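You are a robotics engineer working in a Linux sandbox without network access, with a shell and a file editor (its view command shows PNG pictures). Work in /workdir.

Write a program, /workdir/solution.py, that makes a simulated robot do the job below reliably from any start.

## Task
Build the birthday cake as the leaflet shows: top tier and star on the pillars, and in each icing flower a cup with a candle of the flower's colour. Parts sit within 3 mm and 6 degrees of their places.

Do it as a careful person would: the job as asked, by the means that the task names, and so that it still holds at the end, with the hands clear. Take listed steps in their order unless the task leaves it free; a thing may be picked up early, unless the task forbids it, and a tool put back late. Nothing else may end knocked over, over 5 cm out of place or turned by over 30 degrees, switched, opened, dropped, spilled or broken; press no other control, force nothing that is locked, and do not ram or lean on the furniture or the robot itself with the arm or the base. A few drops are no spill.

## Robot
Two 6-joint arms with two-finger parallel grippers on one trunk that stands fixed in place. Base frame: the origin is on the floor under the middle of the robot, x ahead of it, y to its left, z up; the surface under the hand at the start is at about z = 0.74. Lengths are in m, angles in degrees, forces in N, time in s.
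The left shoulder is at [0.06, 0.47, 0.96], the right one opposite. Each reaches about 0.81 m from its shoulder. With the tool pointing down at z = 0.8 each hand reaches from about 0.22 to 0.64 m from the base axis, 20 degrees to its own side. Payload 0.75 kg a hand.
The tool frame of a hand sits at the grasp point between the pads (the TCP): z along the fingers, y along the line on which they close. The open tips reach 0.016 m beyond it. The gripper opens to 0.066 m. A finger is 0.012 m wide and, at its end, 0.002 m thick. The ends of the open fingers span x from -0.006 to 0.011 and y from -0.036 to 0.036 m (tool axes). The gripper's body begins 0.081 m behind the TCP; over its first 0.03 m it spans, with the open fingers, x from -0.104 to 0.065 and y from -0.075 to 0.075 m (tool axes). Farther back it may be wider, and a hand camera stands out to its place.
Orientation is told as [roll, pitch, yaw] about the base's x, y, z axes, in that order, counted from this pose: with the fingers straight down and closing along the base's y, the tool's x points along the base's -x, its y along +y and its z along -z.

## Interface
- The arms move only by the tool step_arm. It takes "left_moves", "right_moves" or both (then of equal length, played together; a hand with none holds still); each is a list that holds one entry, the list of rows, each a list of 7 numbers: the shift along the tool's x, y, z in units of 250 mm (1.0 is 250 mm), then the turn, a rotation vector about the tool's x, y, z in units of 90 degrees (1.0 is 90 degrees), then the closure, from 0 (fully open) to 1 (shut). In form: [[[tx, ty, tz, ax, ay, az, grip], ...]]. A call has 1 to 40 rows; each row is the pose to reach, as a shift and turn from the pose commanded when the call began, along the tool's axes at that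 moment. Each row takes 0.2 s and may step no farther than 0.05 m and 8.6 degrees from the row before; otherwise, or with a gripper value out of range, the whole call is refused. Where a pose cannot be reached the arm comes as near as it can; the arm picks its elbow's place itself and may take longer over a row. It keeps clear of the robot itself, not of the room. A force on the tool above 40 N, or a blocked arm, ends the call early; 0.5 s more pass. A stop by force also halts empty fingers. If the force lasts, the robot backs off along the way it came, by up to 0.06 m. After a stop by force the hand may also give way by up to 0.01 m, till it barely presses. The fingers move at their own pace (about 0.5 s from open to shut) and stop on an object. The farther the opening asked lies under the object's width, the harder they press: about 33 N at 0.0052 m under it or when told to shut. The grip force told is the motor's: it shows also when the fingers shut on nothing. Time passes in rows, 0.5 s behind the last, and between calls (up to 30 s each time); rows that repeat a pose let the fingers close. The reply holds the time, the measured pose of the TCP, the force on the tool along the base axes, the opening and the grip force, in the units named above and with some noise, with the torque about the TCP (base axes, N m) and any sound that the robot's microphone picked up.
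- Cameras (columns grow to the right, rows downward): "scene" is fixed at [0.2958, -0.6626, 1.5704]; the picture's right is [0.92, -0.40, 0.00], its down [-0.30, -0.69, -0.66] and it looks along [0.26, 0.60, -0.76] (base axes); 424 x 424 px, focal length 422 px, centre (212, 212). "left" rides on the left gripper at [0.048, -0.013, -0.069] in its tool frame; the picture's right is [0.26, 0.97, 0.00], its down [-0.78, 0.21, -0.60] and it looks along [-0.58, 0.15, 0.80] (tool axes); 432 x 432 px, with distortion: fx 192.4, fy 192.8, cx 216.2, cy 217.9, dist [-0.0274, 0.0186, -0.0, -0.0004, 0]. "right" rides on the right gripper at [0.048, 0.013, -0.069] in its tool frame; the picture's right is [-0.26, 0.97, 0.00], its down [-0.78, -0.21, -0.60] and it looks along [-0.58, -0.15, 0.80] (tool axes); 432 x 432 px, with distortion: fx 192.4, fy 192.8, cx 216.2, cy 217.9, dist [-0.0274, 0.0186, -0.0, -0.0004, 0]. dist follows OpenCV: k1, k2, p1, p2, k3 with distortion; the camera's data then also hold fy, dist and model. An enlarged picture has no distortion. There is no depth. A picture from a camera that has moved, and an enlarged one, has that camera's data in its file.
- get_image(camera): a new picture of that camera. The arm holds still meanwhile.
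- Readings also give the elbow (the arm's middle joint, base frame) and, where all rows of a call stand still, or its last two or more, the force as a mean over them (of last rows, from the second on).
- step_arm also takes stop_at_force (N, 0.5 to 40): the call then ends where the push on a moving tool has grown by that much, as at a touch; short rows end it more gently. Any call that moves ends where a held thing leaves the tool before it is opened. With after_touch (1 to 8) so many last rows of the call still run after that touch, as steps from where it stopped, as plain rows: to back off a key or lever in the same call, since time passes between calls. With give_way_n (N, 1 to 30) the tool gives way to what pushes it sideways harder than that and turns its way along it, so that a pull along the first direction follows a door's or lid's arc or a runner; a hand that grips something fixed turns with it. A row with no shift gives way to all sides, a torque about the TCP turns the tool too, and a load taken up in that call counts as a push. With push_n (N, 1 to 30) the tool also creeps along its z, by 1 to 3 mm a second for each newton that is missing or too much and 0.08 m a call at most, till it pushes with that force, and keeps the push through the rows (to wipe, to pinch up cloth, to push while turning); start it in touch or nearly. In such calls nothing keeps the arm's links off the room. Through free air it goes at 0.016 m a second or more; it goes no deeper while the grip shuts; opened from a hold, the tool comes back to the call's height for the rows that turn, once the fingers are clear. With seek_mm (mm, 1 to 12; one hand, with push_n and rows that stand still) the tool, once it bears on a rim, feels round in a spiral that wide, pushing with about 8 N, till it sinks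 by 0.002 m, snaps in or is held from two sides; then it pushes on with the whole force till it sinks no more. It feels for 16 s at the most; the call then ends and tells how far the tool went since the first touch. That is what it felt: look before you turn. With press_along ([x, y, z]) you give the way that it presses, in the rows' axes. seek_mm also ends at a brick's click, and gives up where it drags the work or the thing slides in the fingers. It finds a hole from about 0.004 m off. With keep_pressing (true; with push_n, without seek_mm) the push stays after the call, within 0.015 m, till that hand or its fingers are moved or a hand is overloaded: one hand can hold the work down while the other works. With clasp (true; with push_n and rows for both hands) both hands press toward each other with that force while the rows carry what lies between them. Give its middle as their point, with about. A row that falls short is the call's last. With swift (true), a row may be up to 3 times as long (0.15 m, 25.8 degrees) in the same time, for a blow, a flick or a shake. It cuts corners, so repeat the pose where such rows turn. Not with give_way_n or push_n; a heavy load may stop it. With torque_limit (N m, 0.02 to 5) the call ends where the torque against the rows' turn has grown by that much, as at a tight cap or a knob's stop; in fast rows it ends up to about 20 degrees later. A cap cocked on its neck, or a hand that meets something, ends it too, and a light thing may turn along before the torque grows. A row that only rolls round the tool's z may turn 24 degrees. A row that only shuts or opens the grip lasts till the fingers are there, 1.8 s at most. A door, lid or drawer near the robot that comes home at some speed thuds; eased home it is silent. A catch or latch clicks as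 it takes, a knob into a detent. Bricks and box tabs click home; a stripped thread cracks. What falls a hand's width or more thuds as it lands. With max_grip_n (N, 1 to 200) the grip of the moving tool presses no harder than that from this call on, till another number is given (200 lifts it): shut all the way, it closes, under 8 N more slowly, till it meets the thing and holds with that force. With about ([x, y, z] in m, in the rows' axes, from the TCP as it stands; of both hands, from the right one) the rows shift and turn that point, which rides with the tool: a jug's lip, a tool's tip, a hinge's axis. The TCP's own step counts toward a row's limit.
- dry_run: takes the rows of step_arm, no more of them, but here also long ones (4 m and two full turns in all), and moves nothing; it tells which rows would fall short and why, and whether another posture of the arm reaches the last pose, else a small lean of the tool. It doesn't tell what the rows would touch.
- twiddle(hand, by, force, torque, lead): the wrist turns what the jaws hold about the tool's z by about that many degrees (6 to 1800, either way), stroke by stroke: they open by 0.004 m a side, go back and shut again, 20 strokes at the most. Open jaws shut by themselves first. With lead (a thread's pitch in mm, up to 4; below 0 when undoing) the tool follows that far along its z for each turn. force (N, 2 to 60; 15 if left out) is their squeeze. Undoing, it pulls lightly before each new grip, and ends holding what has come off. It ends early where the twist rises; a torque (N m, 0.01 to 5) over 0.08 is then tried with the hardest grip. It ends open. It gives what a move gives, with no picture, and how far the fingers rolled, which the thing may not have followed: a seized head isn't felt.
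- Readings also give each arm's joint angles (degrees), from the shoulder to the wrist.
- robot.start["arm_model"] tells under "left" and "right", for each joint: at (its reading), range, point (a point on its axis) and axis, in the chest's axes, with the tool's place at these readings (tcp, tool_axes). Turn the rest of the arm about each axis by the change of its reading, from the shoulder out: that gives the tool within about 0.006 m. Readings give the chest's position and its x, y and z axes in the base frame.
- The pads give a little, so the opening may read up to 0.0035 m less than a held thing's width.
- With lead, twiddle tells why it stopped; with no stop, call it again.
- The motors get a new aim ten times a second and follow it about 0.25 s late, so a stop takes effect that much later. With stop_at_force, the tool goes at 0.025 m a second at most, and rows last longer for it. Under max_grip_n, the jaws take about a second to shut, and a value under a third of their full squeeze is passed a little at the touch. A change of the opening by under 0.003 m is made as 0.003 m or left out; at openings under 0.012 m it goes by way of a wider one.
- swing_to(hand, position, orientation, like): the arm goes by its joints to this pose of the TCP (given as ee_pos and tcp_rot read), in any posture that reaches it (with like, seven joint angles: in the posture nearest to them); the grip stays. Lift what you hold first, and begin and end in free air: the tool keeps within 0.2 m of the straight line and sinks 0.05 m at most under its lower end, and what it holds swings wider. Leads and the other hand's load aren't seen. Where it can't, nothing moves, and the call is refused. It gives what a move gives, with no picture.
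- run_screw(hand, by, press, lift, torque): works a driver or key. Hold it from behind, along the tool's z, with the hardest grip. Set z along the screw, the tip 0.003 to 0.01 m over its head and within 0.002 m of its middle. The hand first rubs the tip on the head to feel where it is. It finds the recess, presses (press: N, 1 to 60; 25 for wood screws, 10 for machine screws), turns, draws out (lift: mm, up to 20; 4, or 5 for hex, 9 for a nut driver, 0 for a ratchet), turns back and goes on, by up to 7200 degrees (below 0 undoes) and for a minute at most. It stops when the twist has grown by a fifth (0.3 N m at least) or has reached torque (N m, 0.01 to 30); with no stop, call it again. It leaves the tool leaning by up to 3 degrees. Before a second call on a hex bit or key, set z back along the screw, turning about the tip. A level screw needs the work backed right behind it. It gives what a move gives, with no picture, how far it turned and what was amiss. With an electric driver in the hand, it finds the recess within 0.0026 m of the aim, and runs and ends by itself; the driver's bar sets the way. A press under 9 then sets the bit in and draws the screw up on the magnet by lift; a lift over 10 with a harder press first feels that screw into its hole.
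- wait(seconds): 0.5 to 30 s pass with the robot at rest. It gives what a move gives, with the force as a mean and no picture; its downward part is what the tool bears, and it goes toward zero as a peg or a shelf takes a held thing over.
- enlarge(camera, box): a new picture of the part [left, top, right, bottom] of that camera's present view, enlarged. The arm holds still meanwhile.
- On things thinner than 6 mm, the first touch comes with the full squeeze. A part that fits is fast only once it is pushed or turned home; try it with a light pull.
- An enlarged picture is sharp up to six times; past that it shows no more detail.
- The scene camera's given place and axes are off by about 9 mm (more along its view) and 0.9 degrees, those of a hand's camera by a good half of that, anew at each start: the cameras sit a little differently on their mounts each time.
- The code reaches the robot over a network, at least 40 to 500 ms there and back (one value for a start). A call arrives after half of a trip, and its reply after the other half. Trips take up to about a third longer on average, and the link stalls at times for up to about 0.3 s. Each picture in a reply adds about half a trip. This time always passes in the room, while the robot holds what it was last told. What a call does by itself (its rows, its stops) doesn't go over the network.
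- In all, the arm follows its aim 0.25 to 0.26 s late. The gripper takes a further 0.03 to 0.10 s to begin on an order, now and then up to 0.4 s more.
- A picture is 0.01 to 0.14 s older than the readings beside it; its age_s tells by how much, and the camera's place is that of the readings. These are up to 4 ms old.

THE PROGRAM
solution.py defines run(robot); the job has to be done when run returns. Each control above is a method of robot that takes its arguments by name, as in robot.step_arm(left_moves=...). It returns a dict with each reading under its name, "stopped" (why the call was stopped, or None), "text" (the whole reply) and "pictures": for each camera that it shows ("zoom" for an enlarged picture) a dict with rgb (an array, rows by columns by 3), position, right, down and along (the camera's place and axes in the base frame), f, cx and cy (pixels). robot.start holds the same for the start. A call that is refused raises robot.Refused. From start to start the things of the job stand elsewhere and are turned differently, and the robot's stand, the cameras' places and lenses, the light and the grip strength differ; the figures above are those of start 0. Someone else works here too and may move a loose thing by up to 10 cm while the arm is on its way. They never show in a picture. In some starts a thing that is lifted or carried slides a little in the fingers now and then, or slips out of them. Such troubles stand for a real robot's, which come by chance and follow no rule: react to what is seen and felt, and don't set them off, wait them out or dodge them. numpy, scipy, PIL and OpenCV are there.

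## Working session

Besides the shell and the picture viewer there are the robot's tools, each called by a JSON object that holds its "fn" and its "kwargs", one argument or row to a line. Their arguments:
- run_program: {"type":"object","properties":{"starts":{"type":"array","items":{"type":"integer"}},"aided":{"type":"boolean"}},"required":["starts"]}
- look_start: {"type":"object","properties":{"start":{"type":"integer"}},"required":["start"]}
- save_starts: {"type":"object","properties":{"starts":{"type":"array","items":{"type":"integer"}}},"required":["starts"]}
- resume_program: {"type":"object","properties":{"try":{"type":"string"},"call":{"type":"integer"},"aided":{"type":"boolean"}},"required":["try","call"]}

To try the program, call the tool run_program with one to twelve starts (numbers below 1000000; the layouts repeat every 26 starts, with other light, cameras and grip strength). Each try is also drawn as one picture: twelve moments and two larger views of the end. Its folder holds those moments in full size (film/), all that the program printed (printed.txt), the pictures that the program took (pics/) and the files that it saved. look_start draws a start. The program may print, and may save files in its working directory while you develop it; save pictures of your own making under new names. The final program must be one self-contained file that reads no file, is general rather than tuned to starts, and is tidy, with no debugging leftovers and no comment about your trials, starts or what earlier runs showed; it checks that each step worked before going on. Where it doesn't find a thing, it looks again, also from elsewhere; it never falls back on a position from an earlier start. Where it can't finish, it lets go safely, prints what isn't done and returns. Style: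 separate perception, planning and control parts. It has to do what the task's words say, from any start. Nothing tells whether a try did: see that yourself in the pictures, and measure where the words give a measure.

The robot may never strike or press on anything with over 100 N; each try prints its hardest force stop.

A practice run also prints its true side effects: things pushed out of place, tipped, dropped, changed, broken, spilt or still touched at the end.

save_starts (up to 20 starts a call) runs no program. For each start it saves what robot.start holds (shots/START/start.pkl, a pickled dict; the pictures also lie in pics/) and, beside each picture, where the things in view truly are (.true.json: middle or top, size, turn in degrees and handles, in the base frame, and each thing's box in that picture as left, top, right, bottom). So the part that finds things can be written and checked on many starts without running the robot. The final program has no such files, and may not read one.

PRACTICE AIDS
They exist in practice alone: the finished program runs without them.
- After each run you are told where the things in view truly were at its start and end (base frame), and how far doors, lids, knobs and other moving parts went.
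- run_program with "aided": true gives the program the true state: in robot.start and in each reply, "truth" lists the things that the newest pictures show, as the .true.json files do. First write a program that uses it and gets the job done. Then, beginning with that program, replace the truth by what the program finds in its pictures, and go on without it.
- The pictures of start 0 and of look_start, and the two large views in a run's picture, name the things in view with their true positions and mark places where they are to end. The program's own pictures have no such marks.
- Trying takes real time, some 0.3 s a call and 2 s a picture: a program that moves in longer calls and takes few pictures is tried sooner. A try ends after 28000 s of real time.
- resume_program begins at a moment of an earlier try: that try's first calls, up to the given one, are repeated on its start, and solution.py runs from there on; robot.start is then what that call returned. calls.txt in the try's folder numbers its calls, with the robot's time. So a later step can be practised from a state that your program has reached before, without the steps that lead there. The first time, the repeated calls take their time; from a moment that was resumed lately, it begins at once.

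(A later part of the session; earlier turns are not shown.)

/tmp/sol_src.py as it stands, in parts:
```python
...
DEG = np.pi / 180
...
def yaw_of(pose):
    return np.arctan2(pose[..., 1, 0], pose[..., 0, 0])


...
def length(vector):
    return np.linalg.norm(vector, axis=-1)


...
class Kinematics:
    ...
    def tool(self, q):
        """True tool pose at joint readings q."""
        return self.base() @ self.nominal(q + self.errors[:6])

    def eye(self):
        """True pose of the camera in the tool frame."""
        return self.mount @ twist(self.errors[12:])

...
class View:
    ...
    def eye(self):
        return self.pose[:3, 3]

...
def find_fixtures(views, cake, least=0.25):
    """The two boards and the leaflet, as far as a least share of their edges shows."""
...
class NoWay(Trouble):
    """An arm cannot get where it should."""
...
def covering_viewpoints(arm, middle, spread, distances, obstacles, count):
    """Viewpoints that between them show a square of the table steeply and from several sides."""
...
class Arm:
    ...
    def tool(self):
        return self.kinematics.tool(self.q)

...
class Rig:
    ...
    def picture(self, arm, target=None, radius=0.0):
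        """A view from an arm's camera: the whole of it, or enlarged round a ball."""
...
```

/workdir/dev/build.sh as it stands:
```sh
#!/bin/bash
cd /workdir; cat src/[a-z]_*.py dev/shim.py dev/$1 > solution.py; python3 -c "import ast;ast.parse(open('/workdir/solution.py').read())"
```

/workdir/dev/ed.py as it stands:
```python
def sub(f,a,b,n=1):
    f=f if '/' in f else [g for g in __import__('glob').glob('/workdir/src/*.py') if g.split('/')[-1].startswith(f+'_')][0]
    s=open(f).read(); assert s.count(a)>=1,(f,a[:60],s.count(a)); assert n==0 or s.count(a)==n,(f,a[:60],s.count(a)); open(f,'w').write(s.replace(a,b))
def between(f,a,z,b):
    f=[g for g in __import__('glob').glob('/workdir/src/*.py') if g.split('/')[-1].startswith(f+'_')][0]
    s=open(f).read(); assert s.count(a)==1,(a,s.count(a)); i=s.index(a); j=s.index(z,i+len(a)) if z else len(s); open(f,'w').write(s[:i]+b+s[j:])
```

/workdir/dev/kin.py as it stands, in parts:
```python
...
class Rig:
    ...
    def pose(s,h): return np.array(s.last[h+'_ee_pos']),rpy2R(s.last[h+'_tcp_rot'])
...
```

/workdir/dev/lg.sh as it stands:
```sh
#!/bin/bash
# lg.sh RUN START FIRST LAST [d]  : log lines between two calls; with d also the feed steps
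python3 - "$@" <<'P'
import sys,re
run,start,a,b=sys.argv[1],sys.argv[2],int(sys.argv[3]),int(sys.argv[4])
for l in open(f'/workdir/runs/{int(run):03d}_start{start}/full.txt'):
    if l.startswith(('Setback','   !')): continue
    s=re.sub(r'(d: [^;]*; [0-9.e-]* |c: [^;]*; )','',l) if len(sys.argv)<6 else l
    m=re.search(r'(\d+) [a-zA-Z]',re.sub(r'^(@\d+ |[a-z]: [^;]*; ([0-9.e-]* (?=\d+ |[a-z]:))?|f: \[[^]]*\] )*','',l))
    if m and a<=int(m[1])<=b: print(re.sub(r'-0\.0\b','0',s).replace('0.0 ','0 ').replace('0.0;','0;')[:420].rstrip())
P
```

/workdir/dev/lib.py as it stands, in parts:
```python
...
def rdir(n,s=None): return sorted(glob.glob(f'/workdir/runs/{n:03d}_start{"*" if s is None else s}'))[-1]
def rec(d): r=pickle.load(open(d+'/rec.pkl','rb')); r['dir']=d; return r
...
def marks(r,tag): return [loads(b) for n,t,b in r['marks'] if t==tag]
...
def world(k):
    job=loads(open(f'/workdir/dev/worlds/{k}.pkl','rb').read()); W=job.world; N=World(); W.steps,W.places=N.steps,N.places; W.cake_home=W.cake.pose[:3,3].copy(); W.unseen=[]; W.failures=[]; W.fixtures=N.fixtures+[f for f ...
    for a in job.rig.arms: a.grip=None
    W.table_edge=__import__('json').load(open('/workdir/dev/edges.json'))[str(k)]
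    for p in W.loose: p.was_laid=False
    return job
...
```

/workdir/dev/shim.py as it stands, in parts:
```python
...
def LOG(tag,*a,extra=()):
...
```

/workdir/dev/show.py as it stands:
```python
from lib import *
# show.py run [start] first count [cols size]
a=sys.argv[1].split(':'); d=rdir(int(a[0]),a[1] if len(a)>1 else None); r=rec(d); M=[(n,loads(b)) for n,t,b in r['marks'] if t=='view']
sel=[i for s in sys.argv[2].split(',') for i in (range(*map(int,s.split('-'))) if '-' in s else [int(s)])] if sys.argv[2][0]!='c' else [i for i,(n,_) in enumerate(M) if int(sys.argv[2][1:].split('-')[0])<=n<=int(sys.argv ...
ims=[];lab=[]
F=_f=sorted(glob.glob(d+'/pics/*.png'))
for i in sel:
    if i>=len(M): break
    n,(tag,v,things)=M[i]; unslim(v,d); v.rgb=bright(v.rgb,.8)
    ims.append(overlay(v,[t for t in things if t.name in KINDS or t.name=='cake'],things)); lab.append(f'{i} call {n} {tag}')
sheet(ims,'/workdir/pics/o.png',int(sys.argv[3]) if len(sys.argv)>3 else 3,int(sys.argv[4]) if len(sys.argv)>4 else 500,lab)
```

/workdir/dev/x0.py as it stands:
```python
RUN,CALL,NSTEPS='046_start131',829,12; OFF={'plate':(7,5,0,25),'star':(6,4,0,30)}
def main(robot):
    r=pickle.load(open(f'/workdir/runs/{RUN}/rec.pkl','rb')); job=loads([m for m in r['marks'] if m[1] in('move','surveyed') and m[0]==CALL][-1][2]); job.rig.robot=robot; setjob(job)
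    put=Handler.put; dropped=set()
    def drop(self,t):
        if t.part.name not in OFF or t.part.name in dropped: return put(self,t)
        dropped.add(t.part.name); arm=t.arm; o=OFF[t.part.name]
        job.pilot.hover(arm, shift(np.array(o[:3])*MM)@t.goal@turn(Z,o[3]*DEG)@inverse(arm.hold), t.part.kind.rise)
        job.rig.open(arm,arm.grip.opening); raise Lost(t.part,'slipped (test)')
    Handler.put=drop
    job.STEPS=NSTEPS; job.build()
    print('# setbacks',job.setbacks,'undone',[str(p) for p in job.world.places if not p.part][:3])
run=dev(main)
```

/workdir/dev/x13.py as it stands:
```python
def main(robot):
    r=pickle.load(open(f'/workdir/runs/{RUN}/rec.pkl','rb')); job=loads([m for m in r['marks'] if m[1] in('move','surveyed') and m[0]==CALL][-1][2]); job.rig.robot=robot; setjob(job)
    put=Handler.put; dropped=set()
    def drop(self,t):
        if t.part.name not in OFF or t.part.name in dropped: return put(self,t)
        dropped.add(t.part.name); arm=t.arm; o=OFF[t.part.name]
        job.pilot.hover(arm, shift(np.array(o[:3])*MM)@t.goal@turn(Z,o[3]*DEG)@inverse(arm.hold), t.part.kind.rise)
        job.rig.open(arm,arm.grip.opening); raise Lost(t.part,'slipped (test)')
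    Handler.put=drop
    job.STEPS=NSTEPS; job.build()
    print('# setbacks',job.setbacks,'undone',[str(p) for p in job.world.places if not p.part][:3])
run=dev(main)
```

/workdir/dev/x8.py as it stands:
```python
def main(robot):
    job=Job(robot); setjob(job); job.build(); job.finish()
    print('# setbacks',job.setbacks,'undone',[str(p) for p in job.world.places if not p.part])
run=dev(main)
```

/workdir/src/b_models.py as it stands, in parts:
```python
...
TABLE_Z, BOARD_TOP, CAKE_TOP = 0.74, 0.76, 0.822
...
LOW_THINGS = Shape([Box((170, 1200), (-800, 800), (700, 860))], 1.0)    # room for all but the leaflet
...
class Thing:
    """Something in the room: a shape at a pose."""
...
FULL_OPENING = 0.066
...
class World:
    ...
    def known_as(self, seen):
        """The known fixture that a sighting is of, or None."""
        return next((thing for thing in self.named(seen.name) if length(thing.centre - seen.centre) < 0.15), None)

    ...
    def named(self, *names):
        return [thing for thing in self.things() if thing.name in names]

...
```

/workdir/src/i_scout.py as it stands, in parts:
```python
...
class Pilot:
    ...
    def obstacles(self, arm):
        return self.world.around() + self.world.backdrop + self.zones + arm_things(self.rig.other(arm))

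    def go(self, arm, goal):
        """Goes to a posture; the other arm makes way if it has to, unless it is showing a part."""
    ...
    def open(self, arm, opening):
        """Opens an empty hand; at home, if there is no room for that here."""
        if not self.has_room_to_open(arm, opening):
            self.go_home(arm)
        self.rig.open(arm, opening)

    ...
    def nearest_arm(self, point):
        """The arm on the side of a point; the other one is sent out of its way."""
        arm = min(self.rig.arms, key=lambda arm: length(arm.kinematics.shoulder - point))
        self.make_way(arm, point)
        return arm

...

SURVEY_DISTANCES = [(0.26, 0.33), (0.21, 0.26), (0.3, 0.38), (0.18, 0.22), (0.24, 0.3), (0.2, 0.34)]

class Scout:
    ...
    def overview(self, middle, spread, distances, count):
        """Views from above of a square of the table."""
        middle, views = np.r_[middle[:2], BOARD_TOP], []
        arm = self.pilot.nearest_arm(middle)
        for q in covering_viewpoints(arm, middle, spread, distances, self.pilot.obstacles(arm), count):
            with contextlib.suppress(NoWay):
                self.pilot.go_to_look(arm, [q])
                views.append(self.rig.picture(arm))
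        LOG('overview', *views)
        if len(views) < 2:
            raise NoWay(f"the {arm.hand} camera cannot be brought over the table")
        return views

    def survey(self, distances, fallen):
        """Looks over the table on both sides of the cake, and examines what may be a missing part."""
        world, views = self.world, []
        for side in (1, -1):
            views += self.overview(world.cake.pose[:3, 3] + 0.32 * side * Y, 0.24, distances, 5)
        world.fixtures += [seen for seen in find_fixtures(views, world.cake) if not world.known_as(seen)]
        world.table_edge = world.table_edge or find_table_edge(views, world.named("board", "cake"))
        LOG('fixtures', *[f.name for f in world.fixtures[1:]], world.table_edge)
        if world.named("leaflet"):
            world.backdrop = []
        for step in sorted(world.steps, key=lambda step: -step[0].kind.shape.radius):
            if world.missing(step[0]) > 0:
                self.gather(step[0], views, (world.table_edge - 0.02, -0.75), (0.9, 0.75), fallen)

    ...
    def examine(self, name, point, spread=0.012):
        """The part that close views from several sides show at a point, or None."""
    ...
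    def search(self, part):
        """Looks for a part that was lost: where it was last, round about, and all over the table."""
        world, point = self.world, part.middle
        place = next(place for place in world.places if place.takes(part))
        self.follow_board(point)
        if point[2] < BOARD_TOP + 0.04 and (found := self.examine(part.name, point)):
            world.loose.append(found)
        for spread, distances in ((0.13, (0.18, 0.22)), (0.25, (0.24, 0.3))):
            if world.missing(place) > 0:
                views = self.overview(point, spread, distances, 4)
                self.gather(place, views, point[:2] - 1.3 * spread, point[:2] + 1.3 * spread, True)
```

{"fn": "resume_program", "kwargs": {
  "try": "046_start131",
  "call": 829
}}

```text
start 131: the program ran to its end; ended at 1884 s after 400 calls; force stops 0; side effects: none; picture: runs/049_start131/film.png
truly, at the start (base frame, m): iced birthday cake middle [0.509, 0.029, 0.781], turned 60.0 degrees; spiked pillar middle [0.381, -0.223, 0.789], turned -83.0 degrees; spiked pillar middle [0.441, -0.216, 0.789], turned -83.0 degrees; spiked pillar middle [0.388, -0.278, 0.789], turned -83.0 degrees; spiked pillar middle [0.447, -0.27, 0.789], turned -83.0 degrees; separator plate middle [0.558, -0.232, 0.774], turned -83.0 degrees; small top tier middle [0.451, -0.347, 0.784], turned -83.0 degrees; gold star topper middle [0.6, -0.328, 0.774], turned -83.0 degrees; candle cup middle [0.361, 0.169, 0.747], turned -20.0 degrees; candle cup middle [0.419, 0.209, 0.747], turned 177.0 degrees; blue striped candle middle [0.595, 0.35, 0.773], turned -90.0 degrees; candle cup middle [0.54, 0.159, 0.747], turned 178.0 degrees; yellow striped candle middle [0.53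, 0.285, 0.773], turned -90.0 degrees; candle cup middle [0.338, 0.345, 0.747], turned 1.0 degrees; candle cup middle [0.33, 0.391, 0.747], turned 22.0 degrees; blue striped candle middle [0.53, 0.35, 0.773], turned -90.0 degrees
truly, at the end (base frame, m): iced birthday cake middle [0.409, -0.021, 0.781], turned 55.0 degrees; spiked pillar middle [0.415, -0.058, 0.832], turned 6.0 degrees; spiked pillar middle [0.445, -0.015, 0.832], turned 179.0 degrees; spiked pillar middle [0.374, -0.027, 0.832], turned 9.0 degrees; spiked pillar middle [0.404, 0.015, 0.832], turned 21.0 degrees; separator plate middle [0.537, -0.143, 0.754], turned 30.0 degrees; small top tier middle [0.451, -0.347, 0.784], turned -83.0 degrees; gold star topper middle [0.6, -0.328, 0.774], turned -83.0 degrees; candle cup middle [0.344, -0.015, 0.821], turned -29.0 degrees; pink striped candle middle [0.371, -0.075, 0.855], turned 35.0 degrees; candle cup middle [0.382, 0.039, 0.821], turned 160.0 degrees; blue striped candle middle [0.383, 0.039, 0.855], turned -135.0 degrees; candle cup middle [0.475, -0.027, 0.821], turned -19.0 degrees; yellow striped candle middle [0.53, 0.285, 0.773], turned -90.0 degrees; candle cup middle [0.437, -0.082, 0.821], turned 29.0 degrees; pink striped candle middle [0.448, 0.032, 0.855], turned 85.0 degrees
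# setbacks 4 undone ['plate', 'tier', 'star']

calls 400 pics 106 sim 1883 real 544 in calls 405
```

```bash
cd /workdir/dev; ./lg.sh 49 131 0 500 | cut -c1-200 | head -70
```

```text
@0 0 TRANSFER right plate 557.1 -231.0 774.6; plate 408.1 -20.1 872.3; 0.15 0
7 confirm [0.89/267] -0.1 0.2 0 / 0 -0.1 0;
13 gripped plate -0.5 -1.3 -1.2 / 0.5 -0.5 0.2; 0.0103
u: -0.1 -0.4 2.6; 0.06071 u: -0.8 -1.0 3.7; 0.98 u: 0.8 0.7 10.3; 0.30 u: 0.5 0.8 15.7; 0.18 u: 0.3 1.5 20.1; 0.56 Setback: a plate slipped (test).
24 SETBACK a plate slipped (test)
24 SETBACK the right camera cannot be brought over the table
44 fixtures board board leaflet leaflet 0.27
@66 87 fixtures board board leaflet leaflet leaflet 0.27
122 SETBACK the right camera cannot be brought over the table
142 fixtures board board leaflet leaflet leaflet 0.27
@164 184 fixtures board board leaflet leaflet leaflet 0.27
@207 @207 207 TRANSFER left candle 593.9 285.8 775.2; pink candle 446.5 33.5 825.2; 0.22 0
213 confirm [0.95/126] -0.5 -0.5 -0.3 / -0.1 0 0;
221 gripped candle 0.6 -0.4 0.2 / -0.3 -0.5 -0.4; 0.0046
u: -0.6 0.7 2.0; 0.15 u: -0.5 0.4 5.0; 0.44 u: -0.4 0.1 9.0; -6.886e-05 u: -0.4 0.5 13.3; 0.55 u: -0.3 0.4 18.3; 2.50 234 measure [0.93/238] 0 0 0 / 0 0 0; [0.92/150] 0.2 -0.2 0 / 0 0 0; [0.88/246] 0.
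234 slid 0.2 0.2 0.1 / 0.2 -0.2 0; doubt 0.07952
238 measure [0.92/263] 0 0.1 -0.1 / 0 0 0; [0.92/187] 0 0.1 -0.1 / 0 0 0; [0.88/279] 0 0 -0.2 / -0.2 0 0;
238 slid 0.1 0 -0.1 / 0 0 0; doubt 0.07326
238 aligned 0.1 -0.6 -0.4 / -0.1 0 -0.1;
251 in 0.01466 0.3 -0.4 0 / -1.4 -0.1 -0.4;
258 measure [0.96/287] 0.1 -0.5 0.1 / 0.1 0 0; [0.90/157] -0.1 -0.1 0.1 / 0 0 0; [0.86/154] 0 -0.1 0.2 / 0.1 0.1 0;
258 sits 0 -0.3 0; 0.02969 0
@258 258 TRANSFER left candle 528.7 416.0 774.9; pink candle 369.9 -74.1 825.3; 0.24 0
264 confirm [0.81/30] 0.1 -0.2 0.2 / 0.1 -0.3 0;
272 gripped candle 0.8 0.3 -1.6 / -0.1 0.2 -0.1; 0.0043
u: -0.6 0.3 2.8; 0.13 u: 0 0 6.6; 0.18 u: 0 -0.1 10.7; 0.53 u: -0.3 0 15.3; 0.70 u: 0.5 0 20.3; 1.49 287 measure [0.92/132] 0 0 -0.1 / 0 0 0; [0.92/136] 0 0 0 / 0 0 0.1; [0.89/161] 0.4 0.3 0.2 / 0.2 0
287 slid 0 -0.5 0.2 / -0.5 -0.1 0; doubt 0.23
291 measure [0.91/163] -0.2 0.1 -0.2 / 0 0 0; [0.91/115] -0.2 -0.2 0.1 / 0 0 0; [0.87/165] -0.3 0 0 / 0.2 -0.1 0;
291 slid -0.2 0.1 -0.1 / 0 -0.1 0; doubt 0.22
291 aligned 0.4 1.8 -2.1 / 0.4 -0.1 0;
301 in -1.78 -0.3 -0.8 -1.8 / -0.2 -0.7 -0.1;
308 measure [0.89/190] -0.3 -0.7 -0.2 / 0.1 0.1 0; [0.92/132] 0.1 0 -0.1 / 0 0 0.1; [0.92/208] -0.1 -0.3 0 / 0.2 0.1 0;
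308 sits -0.2 -0.3 -0.2; 0.08327 0
@308 308 TRANSFER left candle 593.7 350.8 774.9; blue candle 380.8 39.5 825.2; 0.23 0
313 confirm [0.90/125] -0.1 0.2 -0.4 / 0.1 -0.2 0;
321 gripped candle 0.5 -0.1 0.6 / 0.1 -0.3 -0.4; 0.0048
u: 0.2 0.2 1.0; 0.86 u: -1.0 0.2 4.3; 0.25 u: -1.0 0.1 7.6; 0.77 u: -0.2 0.2 11.9; 0.0335 u: -0.8 0.3 15.2; 0.26 333 measure [0.93/174] -0.1 -0.1 0.1 / 0 0 0; [0.92/66] -0.2 -0.1 -0.2 / 0 0 -0.2; [0.8
333 slid 0.1 0.2 1.3 / 0.1 -0.2 0; doubt 0.09002
337 measure [0.88/204] -0.1 -0.1 0 / 0 0 0; [0.91/65] 0.1 0.1 -0.2 / 0 0 0; [0.92/248] 0.1 0.2 -0.1 / 0.1 -0.1 0;
337 slid 0.1 0.3 -0.3 / 0 0 0; doubt 0.07347
337 aligned -0.2 -0.2 -0.2 / 0 0 0;
348 in -1.28 0.2 -0.3 -1.3 / 0.6 0.2 -0.2;
355 measure [0.89/293] 0.4 0.1 -0.2 / 0 0.1 0; [0.89/65] 0.1 0.1 0 / 0 0 0; [0.89/215] 0 0 0.1 / 0.1 0.1 0;
355 sits 0.4 0.1 -0.2; 0.11 0
@355 355 TRANSFER left candle 528.8 350.8 775.1; blue candle 435.3 -80.6 825.1; 0.24 0
360 confirm [0.86/110] -0.4 0 -0.4 / 0.2 0 0;
367 gripped candle 0.4 -0.9 -0.3 / 0 0.4 0.2; 0.0048
u: -0.2 0.1 2.0; 0.42 u: -0.4 0.1 7.6; 0.24 u: 0.7 -0.7 14.5; 0 u: 0.8 -0.6 19.9; 0.27 u: 2.6 -1.3 27.0; 0.12 381 measure [0.82/240] 0 0 0 / 0 0 0; [0.85/96] 0.1 0.2 0 / 0 0 0.1; [0.85/186] 0.6 0.3 -0
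381 slid -0.1 0.5 0.7 / 0.1 0.1 0; doubt 0.09262
385 measure [0.81/237] 0 -0.1 0 / 0 0 0; [0.90/88] -0.2 -0.1 0 / 0 0 0; [0.88/143] -0.1 0.1 -0.1 / 0.1 0 0;
385 slid -0.1 0.2 -0.6 / 0.2 0 0; doubt 0.10
385 aligned -0.6 0.7 -2.7 / 0.5 0.2 0;
393 in -0.43 0.3 -0.6 -0.4 / 0.3 0.1 -0.1;
400 measure [0.84/268] 0.4 -0.7 -0.1 / -0.1 0 0; [0.84/76] 0.3 0 0.1 / 0 0 -0.1; [0.83/166] 0.3 -0.4 0.3 / 0.2 -0.1 0;
400 sits 0.2 -0.3 -0.2; 0.17 0
# setbacks 4 undone ['plate', 'tier', 'star']
```

```bash
cd /workdir/dev; cat > t87.py <<'E'
from lib import *
d=rdir(49); r=rec(d); job=marks(r,'surveyed')[0]; W=job.world
for f in W.fixtures: print(f.name,f.pose[:3,3],yaw_of(f.pose)/DEG)
job=marks(r,'move')[0]; W=job.world; arm=job.rig.arms[1]
job.pilot.zones.append(Thing('zone',LOW_THINGS,np.eye(4)))
for mid,sp,di in (((.415,-.015),.13,(.18,.22)),((.415,-.015),.25,(.24,.3))):
    Q=covering_viewpoints(arm,np.r_[mid,BOARD_TOP],sp,di,job.pilot.obstacles(arm),4); print(len(Q),[ (arm.kinematics.tool(q)@arm.kinematics.eye())[:3,3] for q in Q])
E
python3 t87.py; python3 show.py 49:131 c20-90 5 370
```

```text
stand [0. 0. 0.] 0.0
board [0.494 0.351 0.76 ] 89.99216145678268
board [ 0.492 -0.279  0.76 ] 96.74440226366795
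leaflet [0.822 0.099 0.74 ] -15.162198886308119
leaflet [ 0.237 -0.367  0.74 ] -1.7111414387476076
0 []
4 [array([ 0.475, -0.062,  1.05 ]), array([ 0.36 , -0.153,  1.055]), array([ 0.195, -0.226,  1.031]), array([ 0.526, -0.228,  1.047])]
```

View /workdir/pics/o.png

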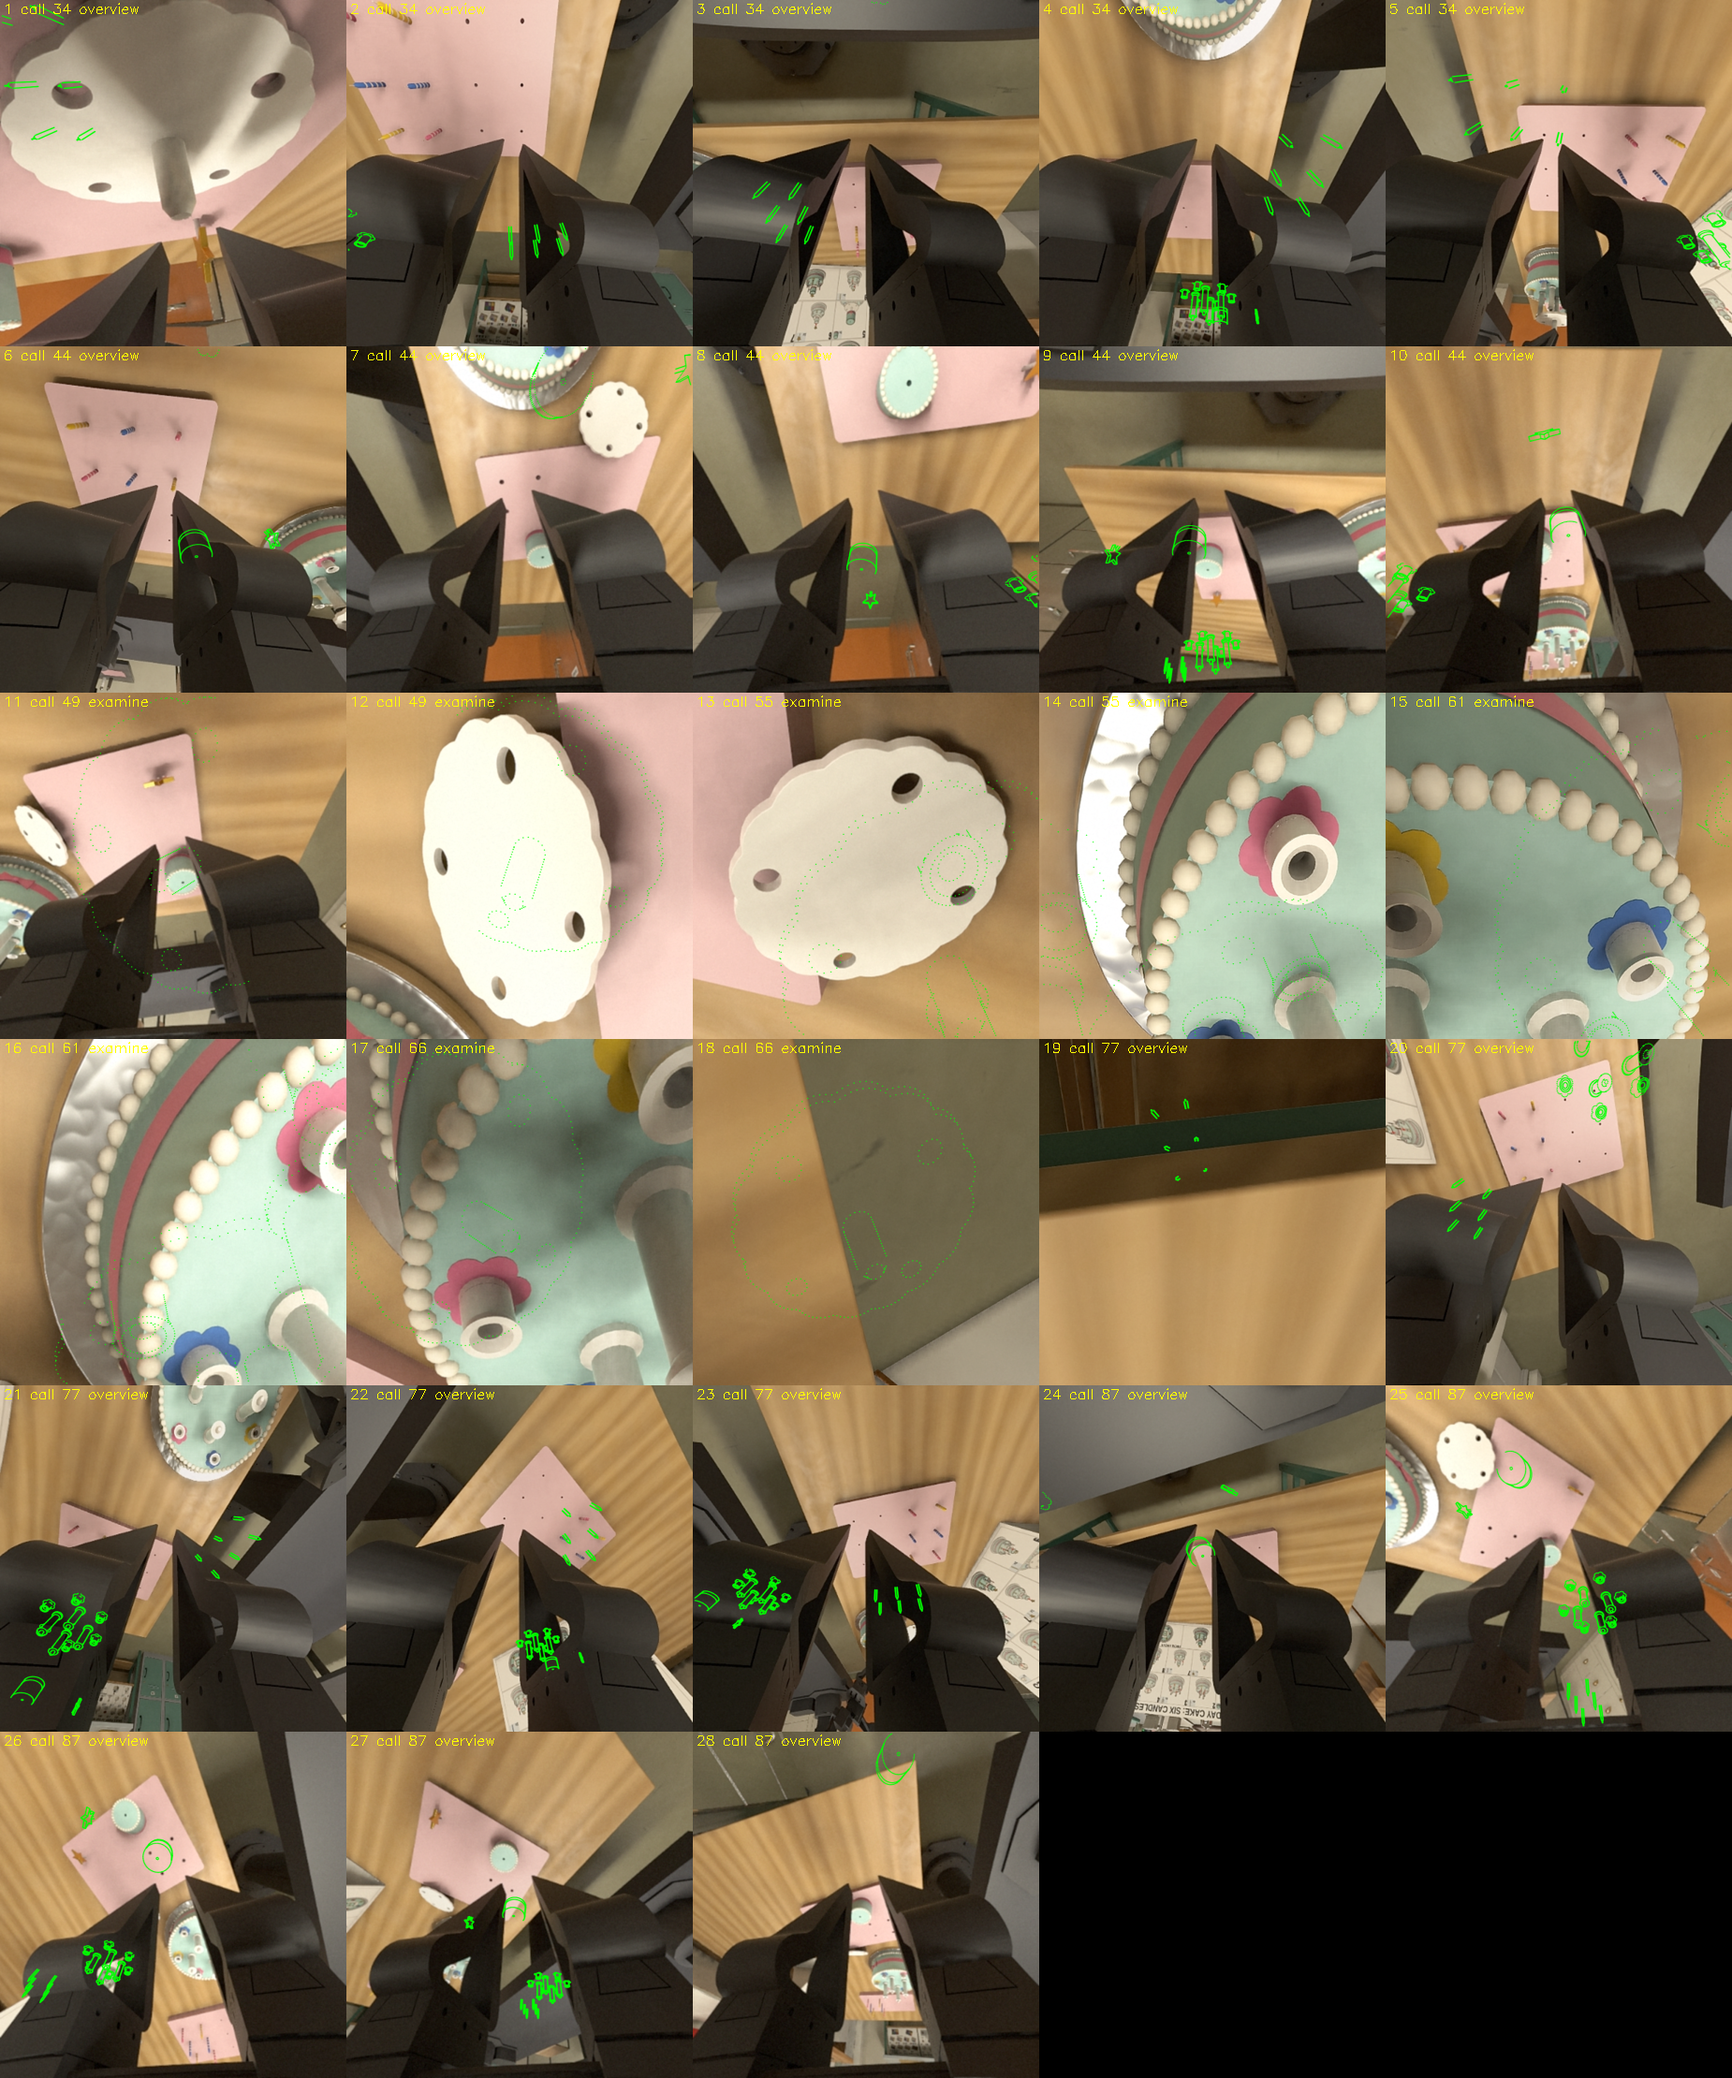

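```bash
cd /workdir/runs; for k in pillar cup plate tier star candle; do echo -n "$k: slips "; grep -a -l "" 0[34]*_start*/full.txt >/dev/null; grep -a -h "SETBACK a $k slipped out" 03[0-9]_start*/full.txt 04[0-6]_start*/full.txt | wc -l; echo -n "   gripped "; grep -a -h "gripped $k" 03[0-9]_start*/full.txt 04[0-6]_start*/full.txt | wc -l; done; grep -a -c "slipped out" 03[0-9]_start*/full.txt 04[0-6]_start*/full.txt | grep -v ":0" | tr '\n' ' '; grep -a -H -E "SETBACK a (plate|tier|star|pillar|candle) slipped out" 0[234]*_start*/full.txt | sed 's/full.txt:.* \([0-9]* SETBACK\)/ \1/' | cut -c1-100
```

```text
pillar: slips 0
   gripped 220
cup: slips 12
   gripped 555
plate: slips 0
   gripped 56
tier: slips 1
   gripped 50
star: slips 0
   gripped 48
candle: slips 0
   gripped 388
033_start49/full.txt:18 033_start50/full.txt:2 046_start143/full.txt:4 046_start144/full.txt:2 033_start50/full.txt:868 SETBACK a tier slipped out of the fingers
```

```bash
cd /workdir/dev; cat > e46.py <<'E'
from ed import *
between('i','''        middle, views = np.r_[middle[:2], BOARD_TOP], []''','''    def survey(self, distances, fallen):''','''        at_cake = length((middle - self.world.cake.pose[:3, 3])[:2]) < 0.12
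        middle, views = np.r_[middle[:2], CAKE_TOP if at_cake else BOARD_TOP], []
        arm = self.pilot.nearest_arm(middle)
        self.pilot.open(arm, FULL_OPENING)
        for q in covering_viewpoints(arm, middle, spread, distances, self.pilot.obstacles(arm), count):
            with contextlib.suppress(NoWay):
                self.pilot.go(arm, q)
                views.append(self.rig.picture(arm))
        LOG('overview', *views)
        return views

''')
sub('i','''        world.fixtures += [seen for seen in find_fixtures(views, world.cake) if not world.known_as(seen)]
''','''        if len(views) < 4:
            raise NoWay("the cameras cannot be brought over the table")
        for seen in find_fixtures(views, world.cake):
            if not world.known_as(seen) and len(world.named(seen.name)) < FIXTURE_COUNTS[seen.name]:
                world.fixtures.append(seen)
''')
sub('i','''SURVEY_DISTANCES = [''','''FIXTURE_COUNTS = {"board": 2, "leaflet": 1}
SURVEY_DISTANCES = [''')
sub('i','''        if point[2] < BOARD_TOP + 0.04 and (found := self.examine(part.name, point)):
''','''        if point[2] < BOARD_TOP + 0.04 and (found := self.examine(part.name, point)):
''')
E
python3 e46.py;  (echo "RUN,CALL,NSTEPS='046_start131',829,11; OFF={'plate':(3,3,-12,15),'star':(6,4,-8,30)}"; cat x13.py) > x0.py; ./build.sh x0.py
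```

```text
(no output)
```

{"fn": "resume_program", "kwargs": {
  "try": "046_start131",
  "call": 829
}}

```text
start 131: the program ran to its end; ended at 1901 s after 388 calls; force stops 0; side effects: none; picture: runs/050_start131/film.png
truly, at the start (base frame, m): iced birthday cake middle [0.509, 0.029, 0.781], turned 60.0 degrees; spiked pillar middle [0.381, -0.223, 0.789], turned -83.0 degrees; spiked pillar middle [0.441, -0.216, 0.789], turned -83.0 degrees; spiked pillar middle [0.388, -0.278, 0.789], turned -83.0 degrees; spiked pillar middle [0.447, -0.27, 0.789], turned -83.0 degrees; separator plate middle [0.558, -0.232, 0.774], turned -83.0 degrees; small top tier middle [0.451, -0.347, 0.784], turned -83.0 degrees; gold star topper middle [0.6, -0.328, 0.774], turned -83.0 degrees; candle cup middle [0.361, 0.169, 0.747], turned -20.0 degrees; candle cup middle [0.419, 0.209, 0.747], turned 177.0 degrees; blue striped candle middle [0.595, 0.35, 0.773], turned -90.0 degrees; candle cup middle [0.54, 0.159, 0.747], turned 178.0 degrees; yellow striped candle middle [0.53, 0.285, 0.773], turned -90.0 degrees; candle cup middle [0.338, 0.345, 0.747], turned 1.0 degrees; candle cup middle [0.33, 0.391, 0.747], turned 22.0 degrees; blue striped candle middle [0.53, 0.35, 0.773], turned -90.0 degrees
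truly, at the end (base frame, m): iced birthday cake middle [0.409, -0.021, 0.781], turned 55.0 degrees; spiked pillar middle [0.416, -0.057, 0.832], turned -1.0 degrees; spiked pillar middle [0.373, -0.027, 0.832], turned 9.0 degrees; spiked pillar middle [0.404, 0.015, 0.832], turned 21.0 degrees; separator plate middle [0.41, -0.02, 0.886], turned -36.0 degrees; small top tier middle [0.409, -0.02, 0.9], turned -170.0 degrees; gold star topper middle [0.386, -0.384, 0.773], turned -102.0 degrees; candle cup middle [0.344, -0.015, 0.821], turned -29.0 degrees; pink striped candle middle [0.53, 0.415, 0.773], turned -90.0 degrees; candle cup middle [0.382, 0.039, 0.821], turned 160.0 degrees; blue striped candle middle [0.595, 0.35, 0.773], turned -90.0 degrees; yellow striped candle middle [0.53, 0.285, 0.773], turned -90.0 degrees; candle cup middle [0.437, -0.081, 0.821], turned 39.0 degrees; pink striped candle middle [0.595, 0.285, 0.773], turned -90.0 degrees; candle cup middle [0.371, -0.075, 0.821], turned -7.0 degrees; blue striped candle middle [0.53, 0.35, 0.773], turned -90.0 degrees

calls 388 pics 122 sim 1901 real 595 in calls 442
```

```bash
cd /workdir/dev; ./lg.sh 50 131 0 500 | grep -v -E " (measure|slid|aligned|gripped) " | cut -c1-160 | head -50
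```

```text
@0 0 TRANSFER right plate 557.1 -231.0 774.6; plate 408.1 -20.1 872.3; 0.15 0
7 confirm [0.90/266] 0 0.1 0 / 0 -0.1 0;
23 SETBACK a plate slipped (test)
@37 37 TRANSFER right plate 409.6 -19.0 893.3; plate 408.1 -20.1 872.3; 2.04 0
42 confirm [0.86/213] -0.2 -0.4 0.2 / 0 -0.2 0;
69 in -0.64 0.7 0.3 -0.6 / -0.4 -0.8 -0.1;
76 sits 0.6 0.6 -0.1; 0.26 -0.23
@76 76 TRANSFER right tier 450.2 -346.4 784.8; tier 407.9 -20 875.7; 0.25 0
82 confirm [0.81/124] -0.1 0 0.3 / -0.3 0.3 0.2;
117 in -0.91 -0.3 -0.5 -0.9 / -0.6 -0.2 0.1;
124 sits -0.6 0.2 -0.4; 0.33 0
@124 124 TRANSFER right star 598.9 -326.7 773.7; star 408.5 -20.4 921.9; 0.22 0
129 confirm [0.86/148] -0.1 0.2 -0.2 / 0 0.1 -0.4;
u: -0.1 -0.2 1.3; 1.58 u: -0.2 -0.1 5.7; 0 u: 0 -0.2 9.7; 1.45 u: -0.1 -0.3 14.1; 1.38 u: 0.7 0 19.7; 0.05574    ! 146 step_arm None ["right joints allow a turn
146 SETBACK a star slipped (test)
197 fixtures board board leaflet 0.27
@223 246 fixtures board board leaflet 0.27
@270 284 fixtures board board leaflet 0.27
@300 322 fixtures board board leaflet 0.27
@345 369 fixtures board board leaflet 0.27
@388 # setbacks 3 undone ['star', 'pink candle', 'pink candle']
```

```bash
cd /workdir/dev; grep -a -A1 "! 146" ../runs/050_start131/full.txt | cut -c150-520; grep -a -o "[0-9]* examined.*" ../runs/050_start131/full.txt | cut -c1-90; ls ../runs/050_start131/pics | head -3; sed -i 's/^def _files(d): return \(.*\)$/def _files(d): F=\1; return F[len(F)-rec(d)["npics"]:]/; s/^def rec(d): r=pickle.load(open(d+.\/rec.pkl.,.rb.)); /def rec(d): r=pickle.load(open(d+"\/rec.pkl","rb")); r["npics"]=sum(bool(l.get("reply",{}).get("pictures")) for l in r["log"]); /' lib.py; grep -n "_files(d):\|^def rec" lib.py; python3 show.py 50:131 c146-225 6 300
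```

```text
ts allow a turn about the tool's z of: [220.0, -120.0]", 'heard: thud, thud']

37 examined plate 0.82 407.3 -18.0 893.2; None True
166 examined star 0.06943 483.2 -30.1 824.5; None False
205 examined star 0.43 386.2 -372.0 781.4; None False
215 examined star 0.17 572.2 -640.0 742.5; None False
219 examined star 0.13 348.2 -376.0 742.5; None False
223 examined star 0.10 584.2 -680.0 742.5; None False
250 examined star 0.15 390.2 -370.0 762.5; None False
259 examined star 0.06851 338.2 6.0 824.5; None False
266 examined star 0.06077 310.2 -28.0 742.5; None False
270 examined star 0.05408 274.2 -254.0 742.5; None False
288 examined star 0.09355 276.2 334.0 742.5; None False
292 examined star 0.08071 276.2 212.0 742.5; None False
296 examined star 0.0787 276.2 250.0 742.5; None False
300 examined star 0.07118 276.2 92.0 742.5; None False
329 examined star 0.42 386.2 -374.0 781.4; None False
334 examined star 0.23 384.2 -468.0 742.5; None False
339 examined star 0.09362 348.2 -378.0 742.5; None False
345 examined star 0.0645 602.2 -726.0 742.5; None False
374 examined star 0.21 384.2 -378.0 781.4; None False
378 examined star 0.06541 276.2 -338.0 742.5; None False
384 examined star 0.04998 576.2 722.0 742.5; None False
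388 examined star 0.04868 276.2 -272.0 742.5; None False
1012_zoom.json
1012_zoom.png
1013_zoom.json
17:def rec(d): r=pickle.load(open(d+"/rec.pkl","rb")); r["npics"]=sum(bool(l.get("reply",{}).get("pictures")) for l in r["log"]); r['dir']=d; return r
20:def _files(d): F=sorted((f for f in glob.glob(d+'/pics/*.png') if not os.path.basename(f).startswith('000_')),key=lambda f:int(os.path.basename(f).split('_')[0])); return F[len(F)-rec(d)["npics"]:]
```

View /workdir/pics/o.png

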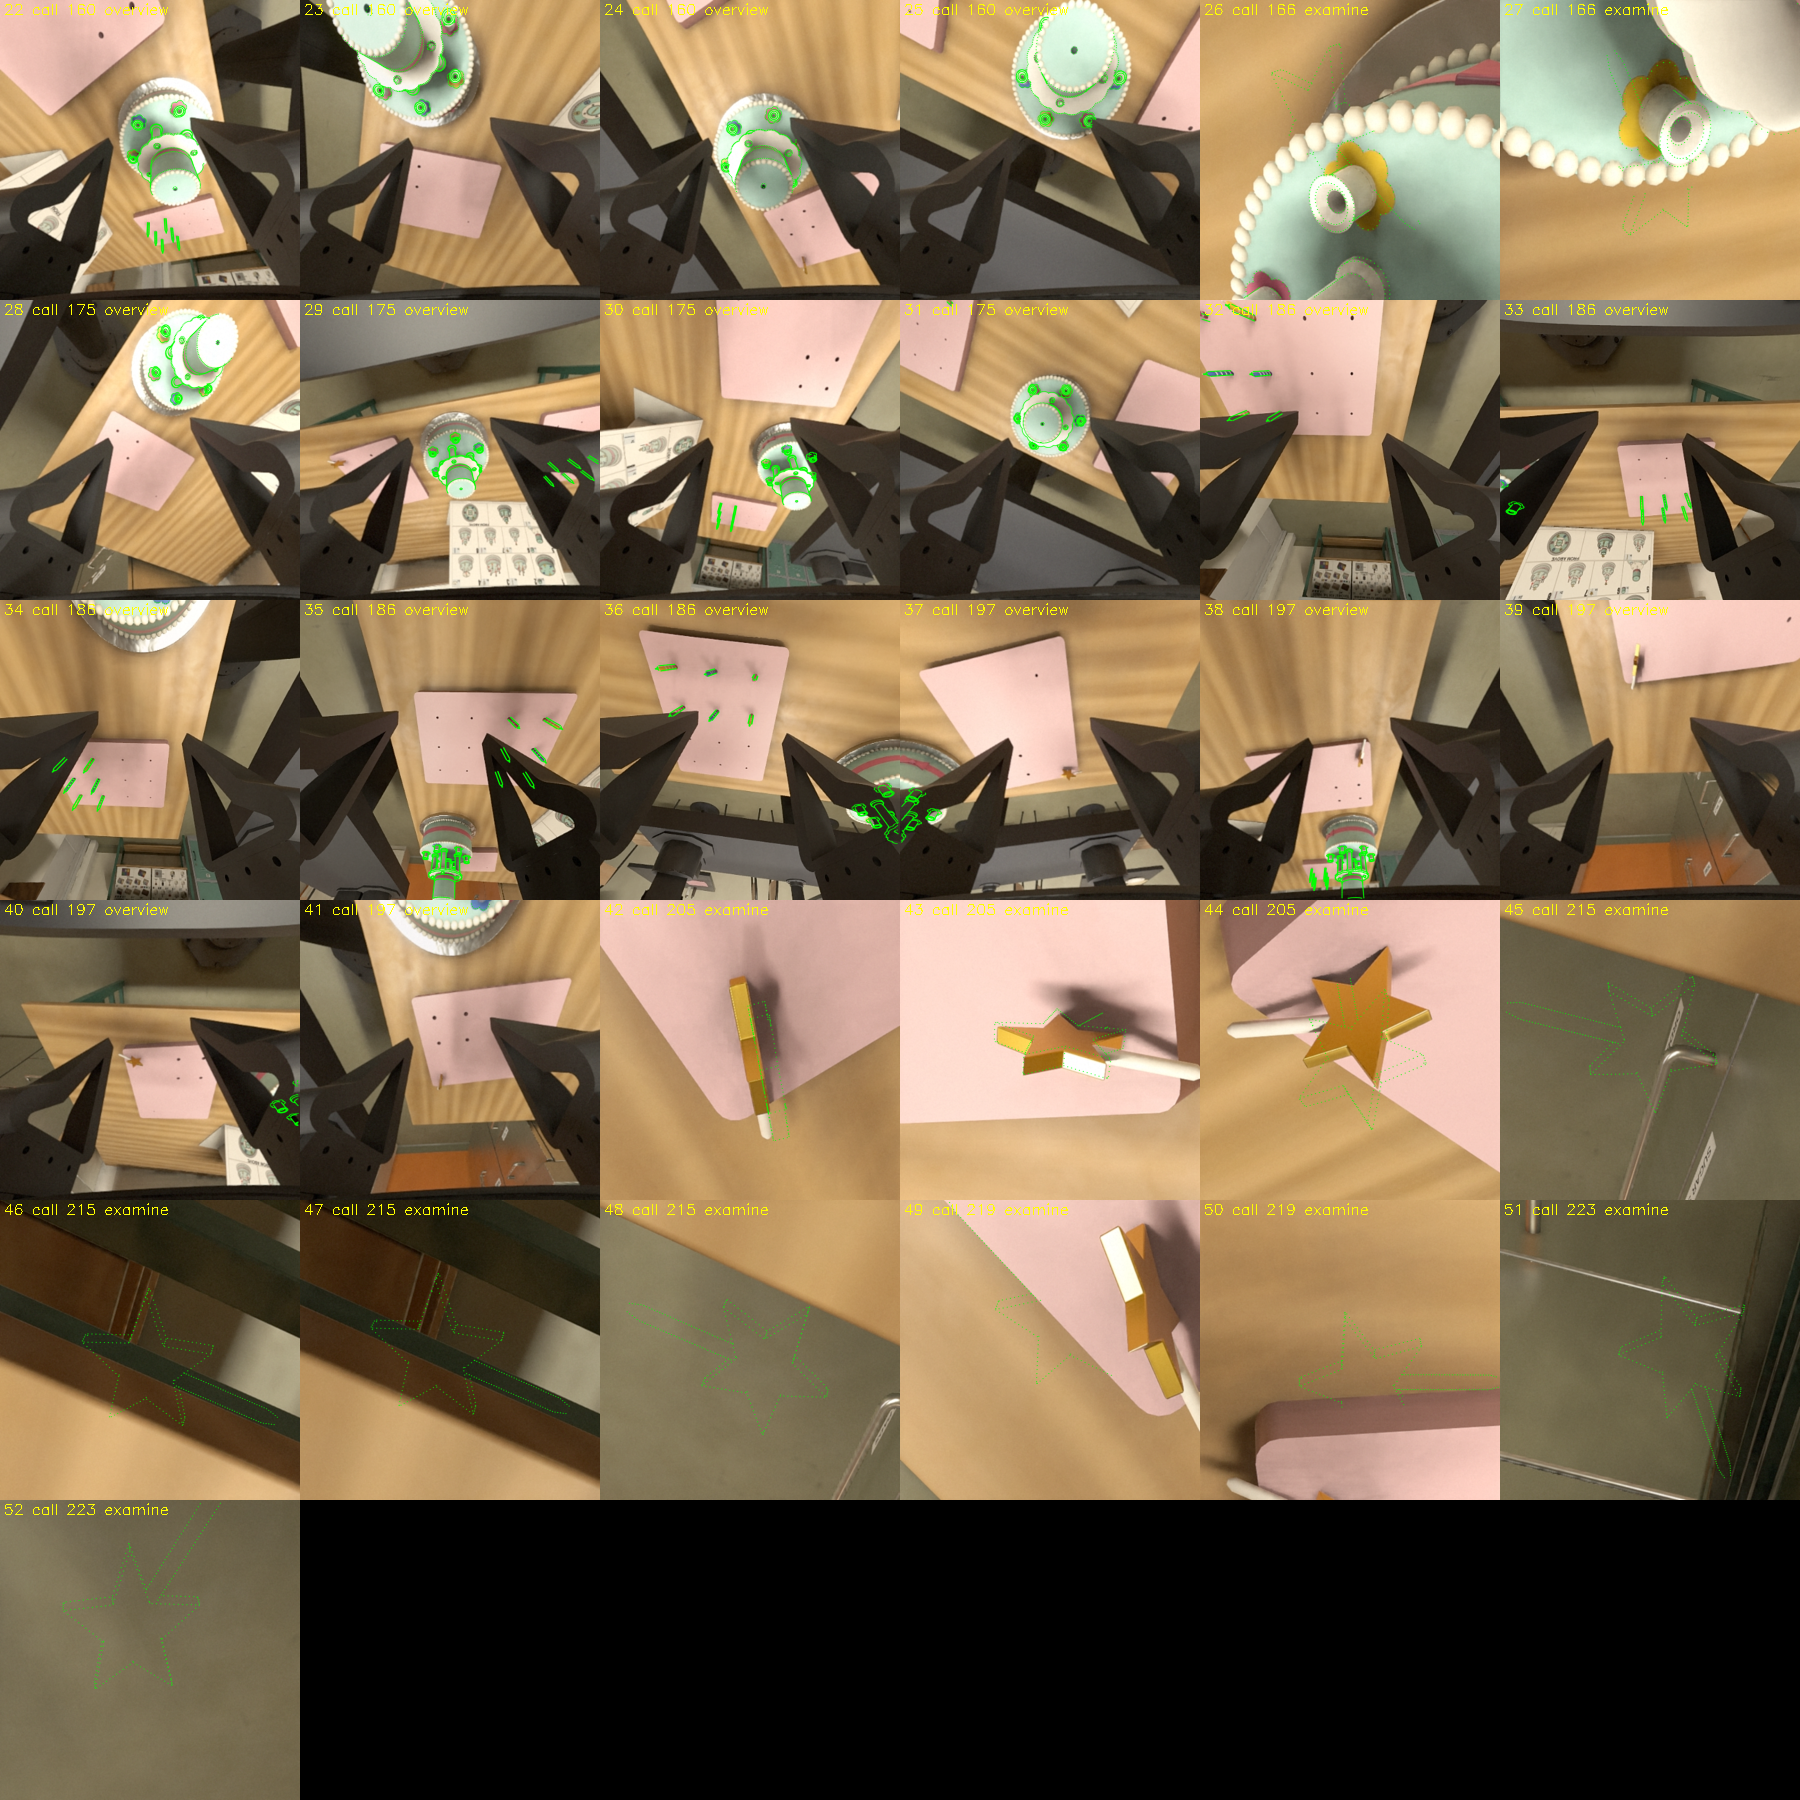

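```bash
cd /workdir/dev; cp -r ../src src_v9; ./build.sh x8.py
```

```text
(no output)
```

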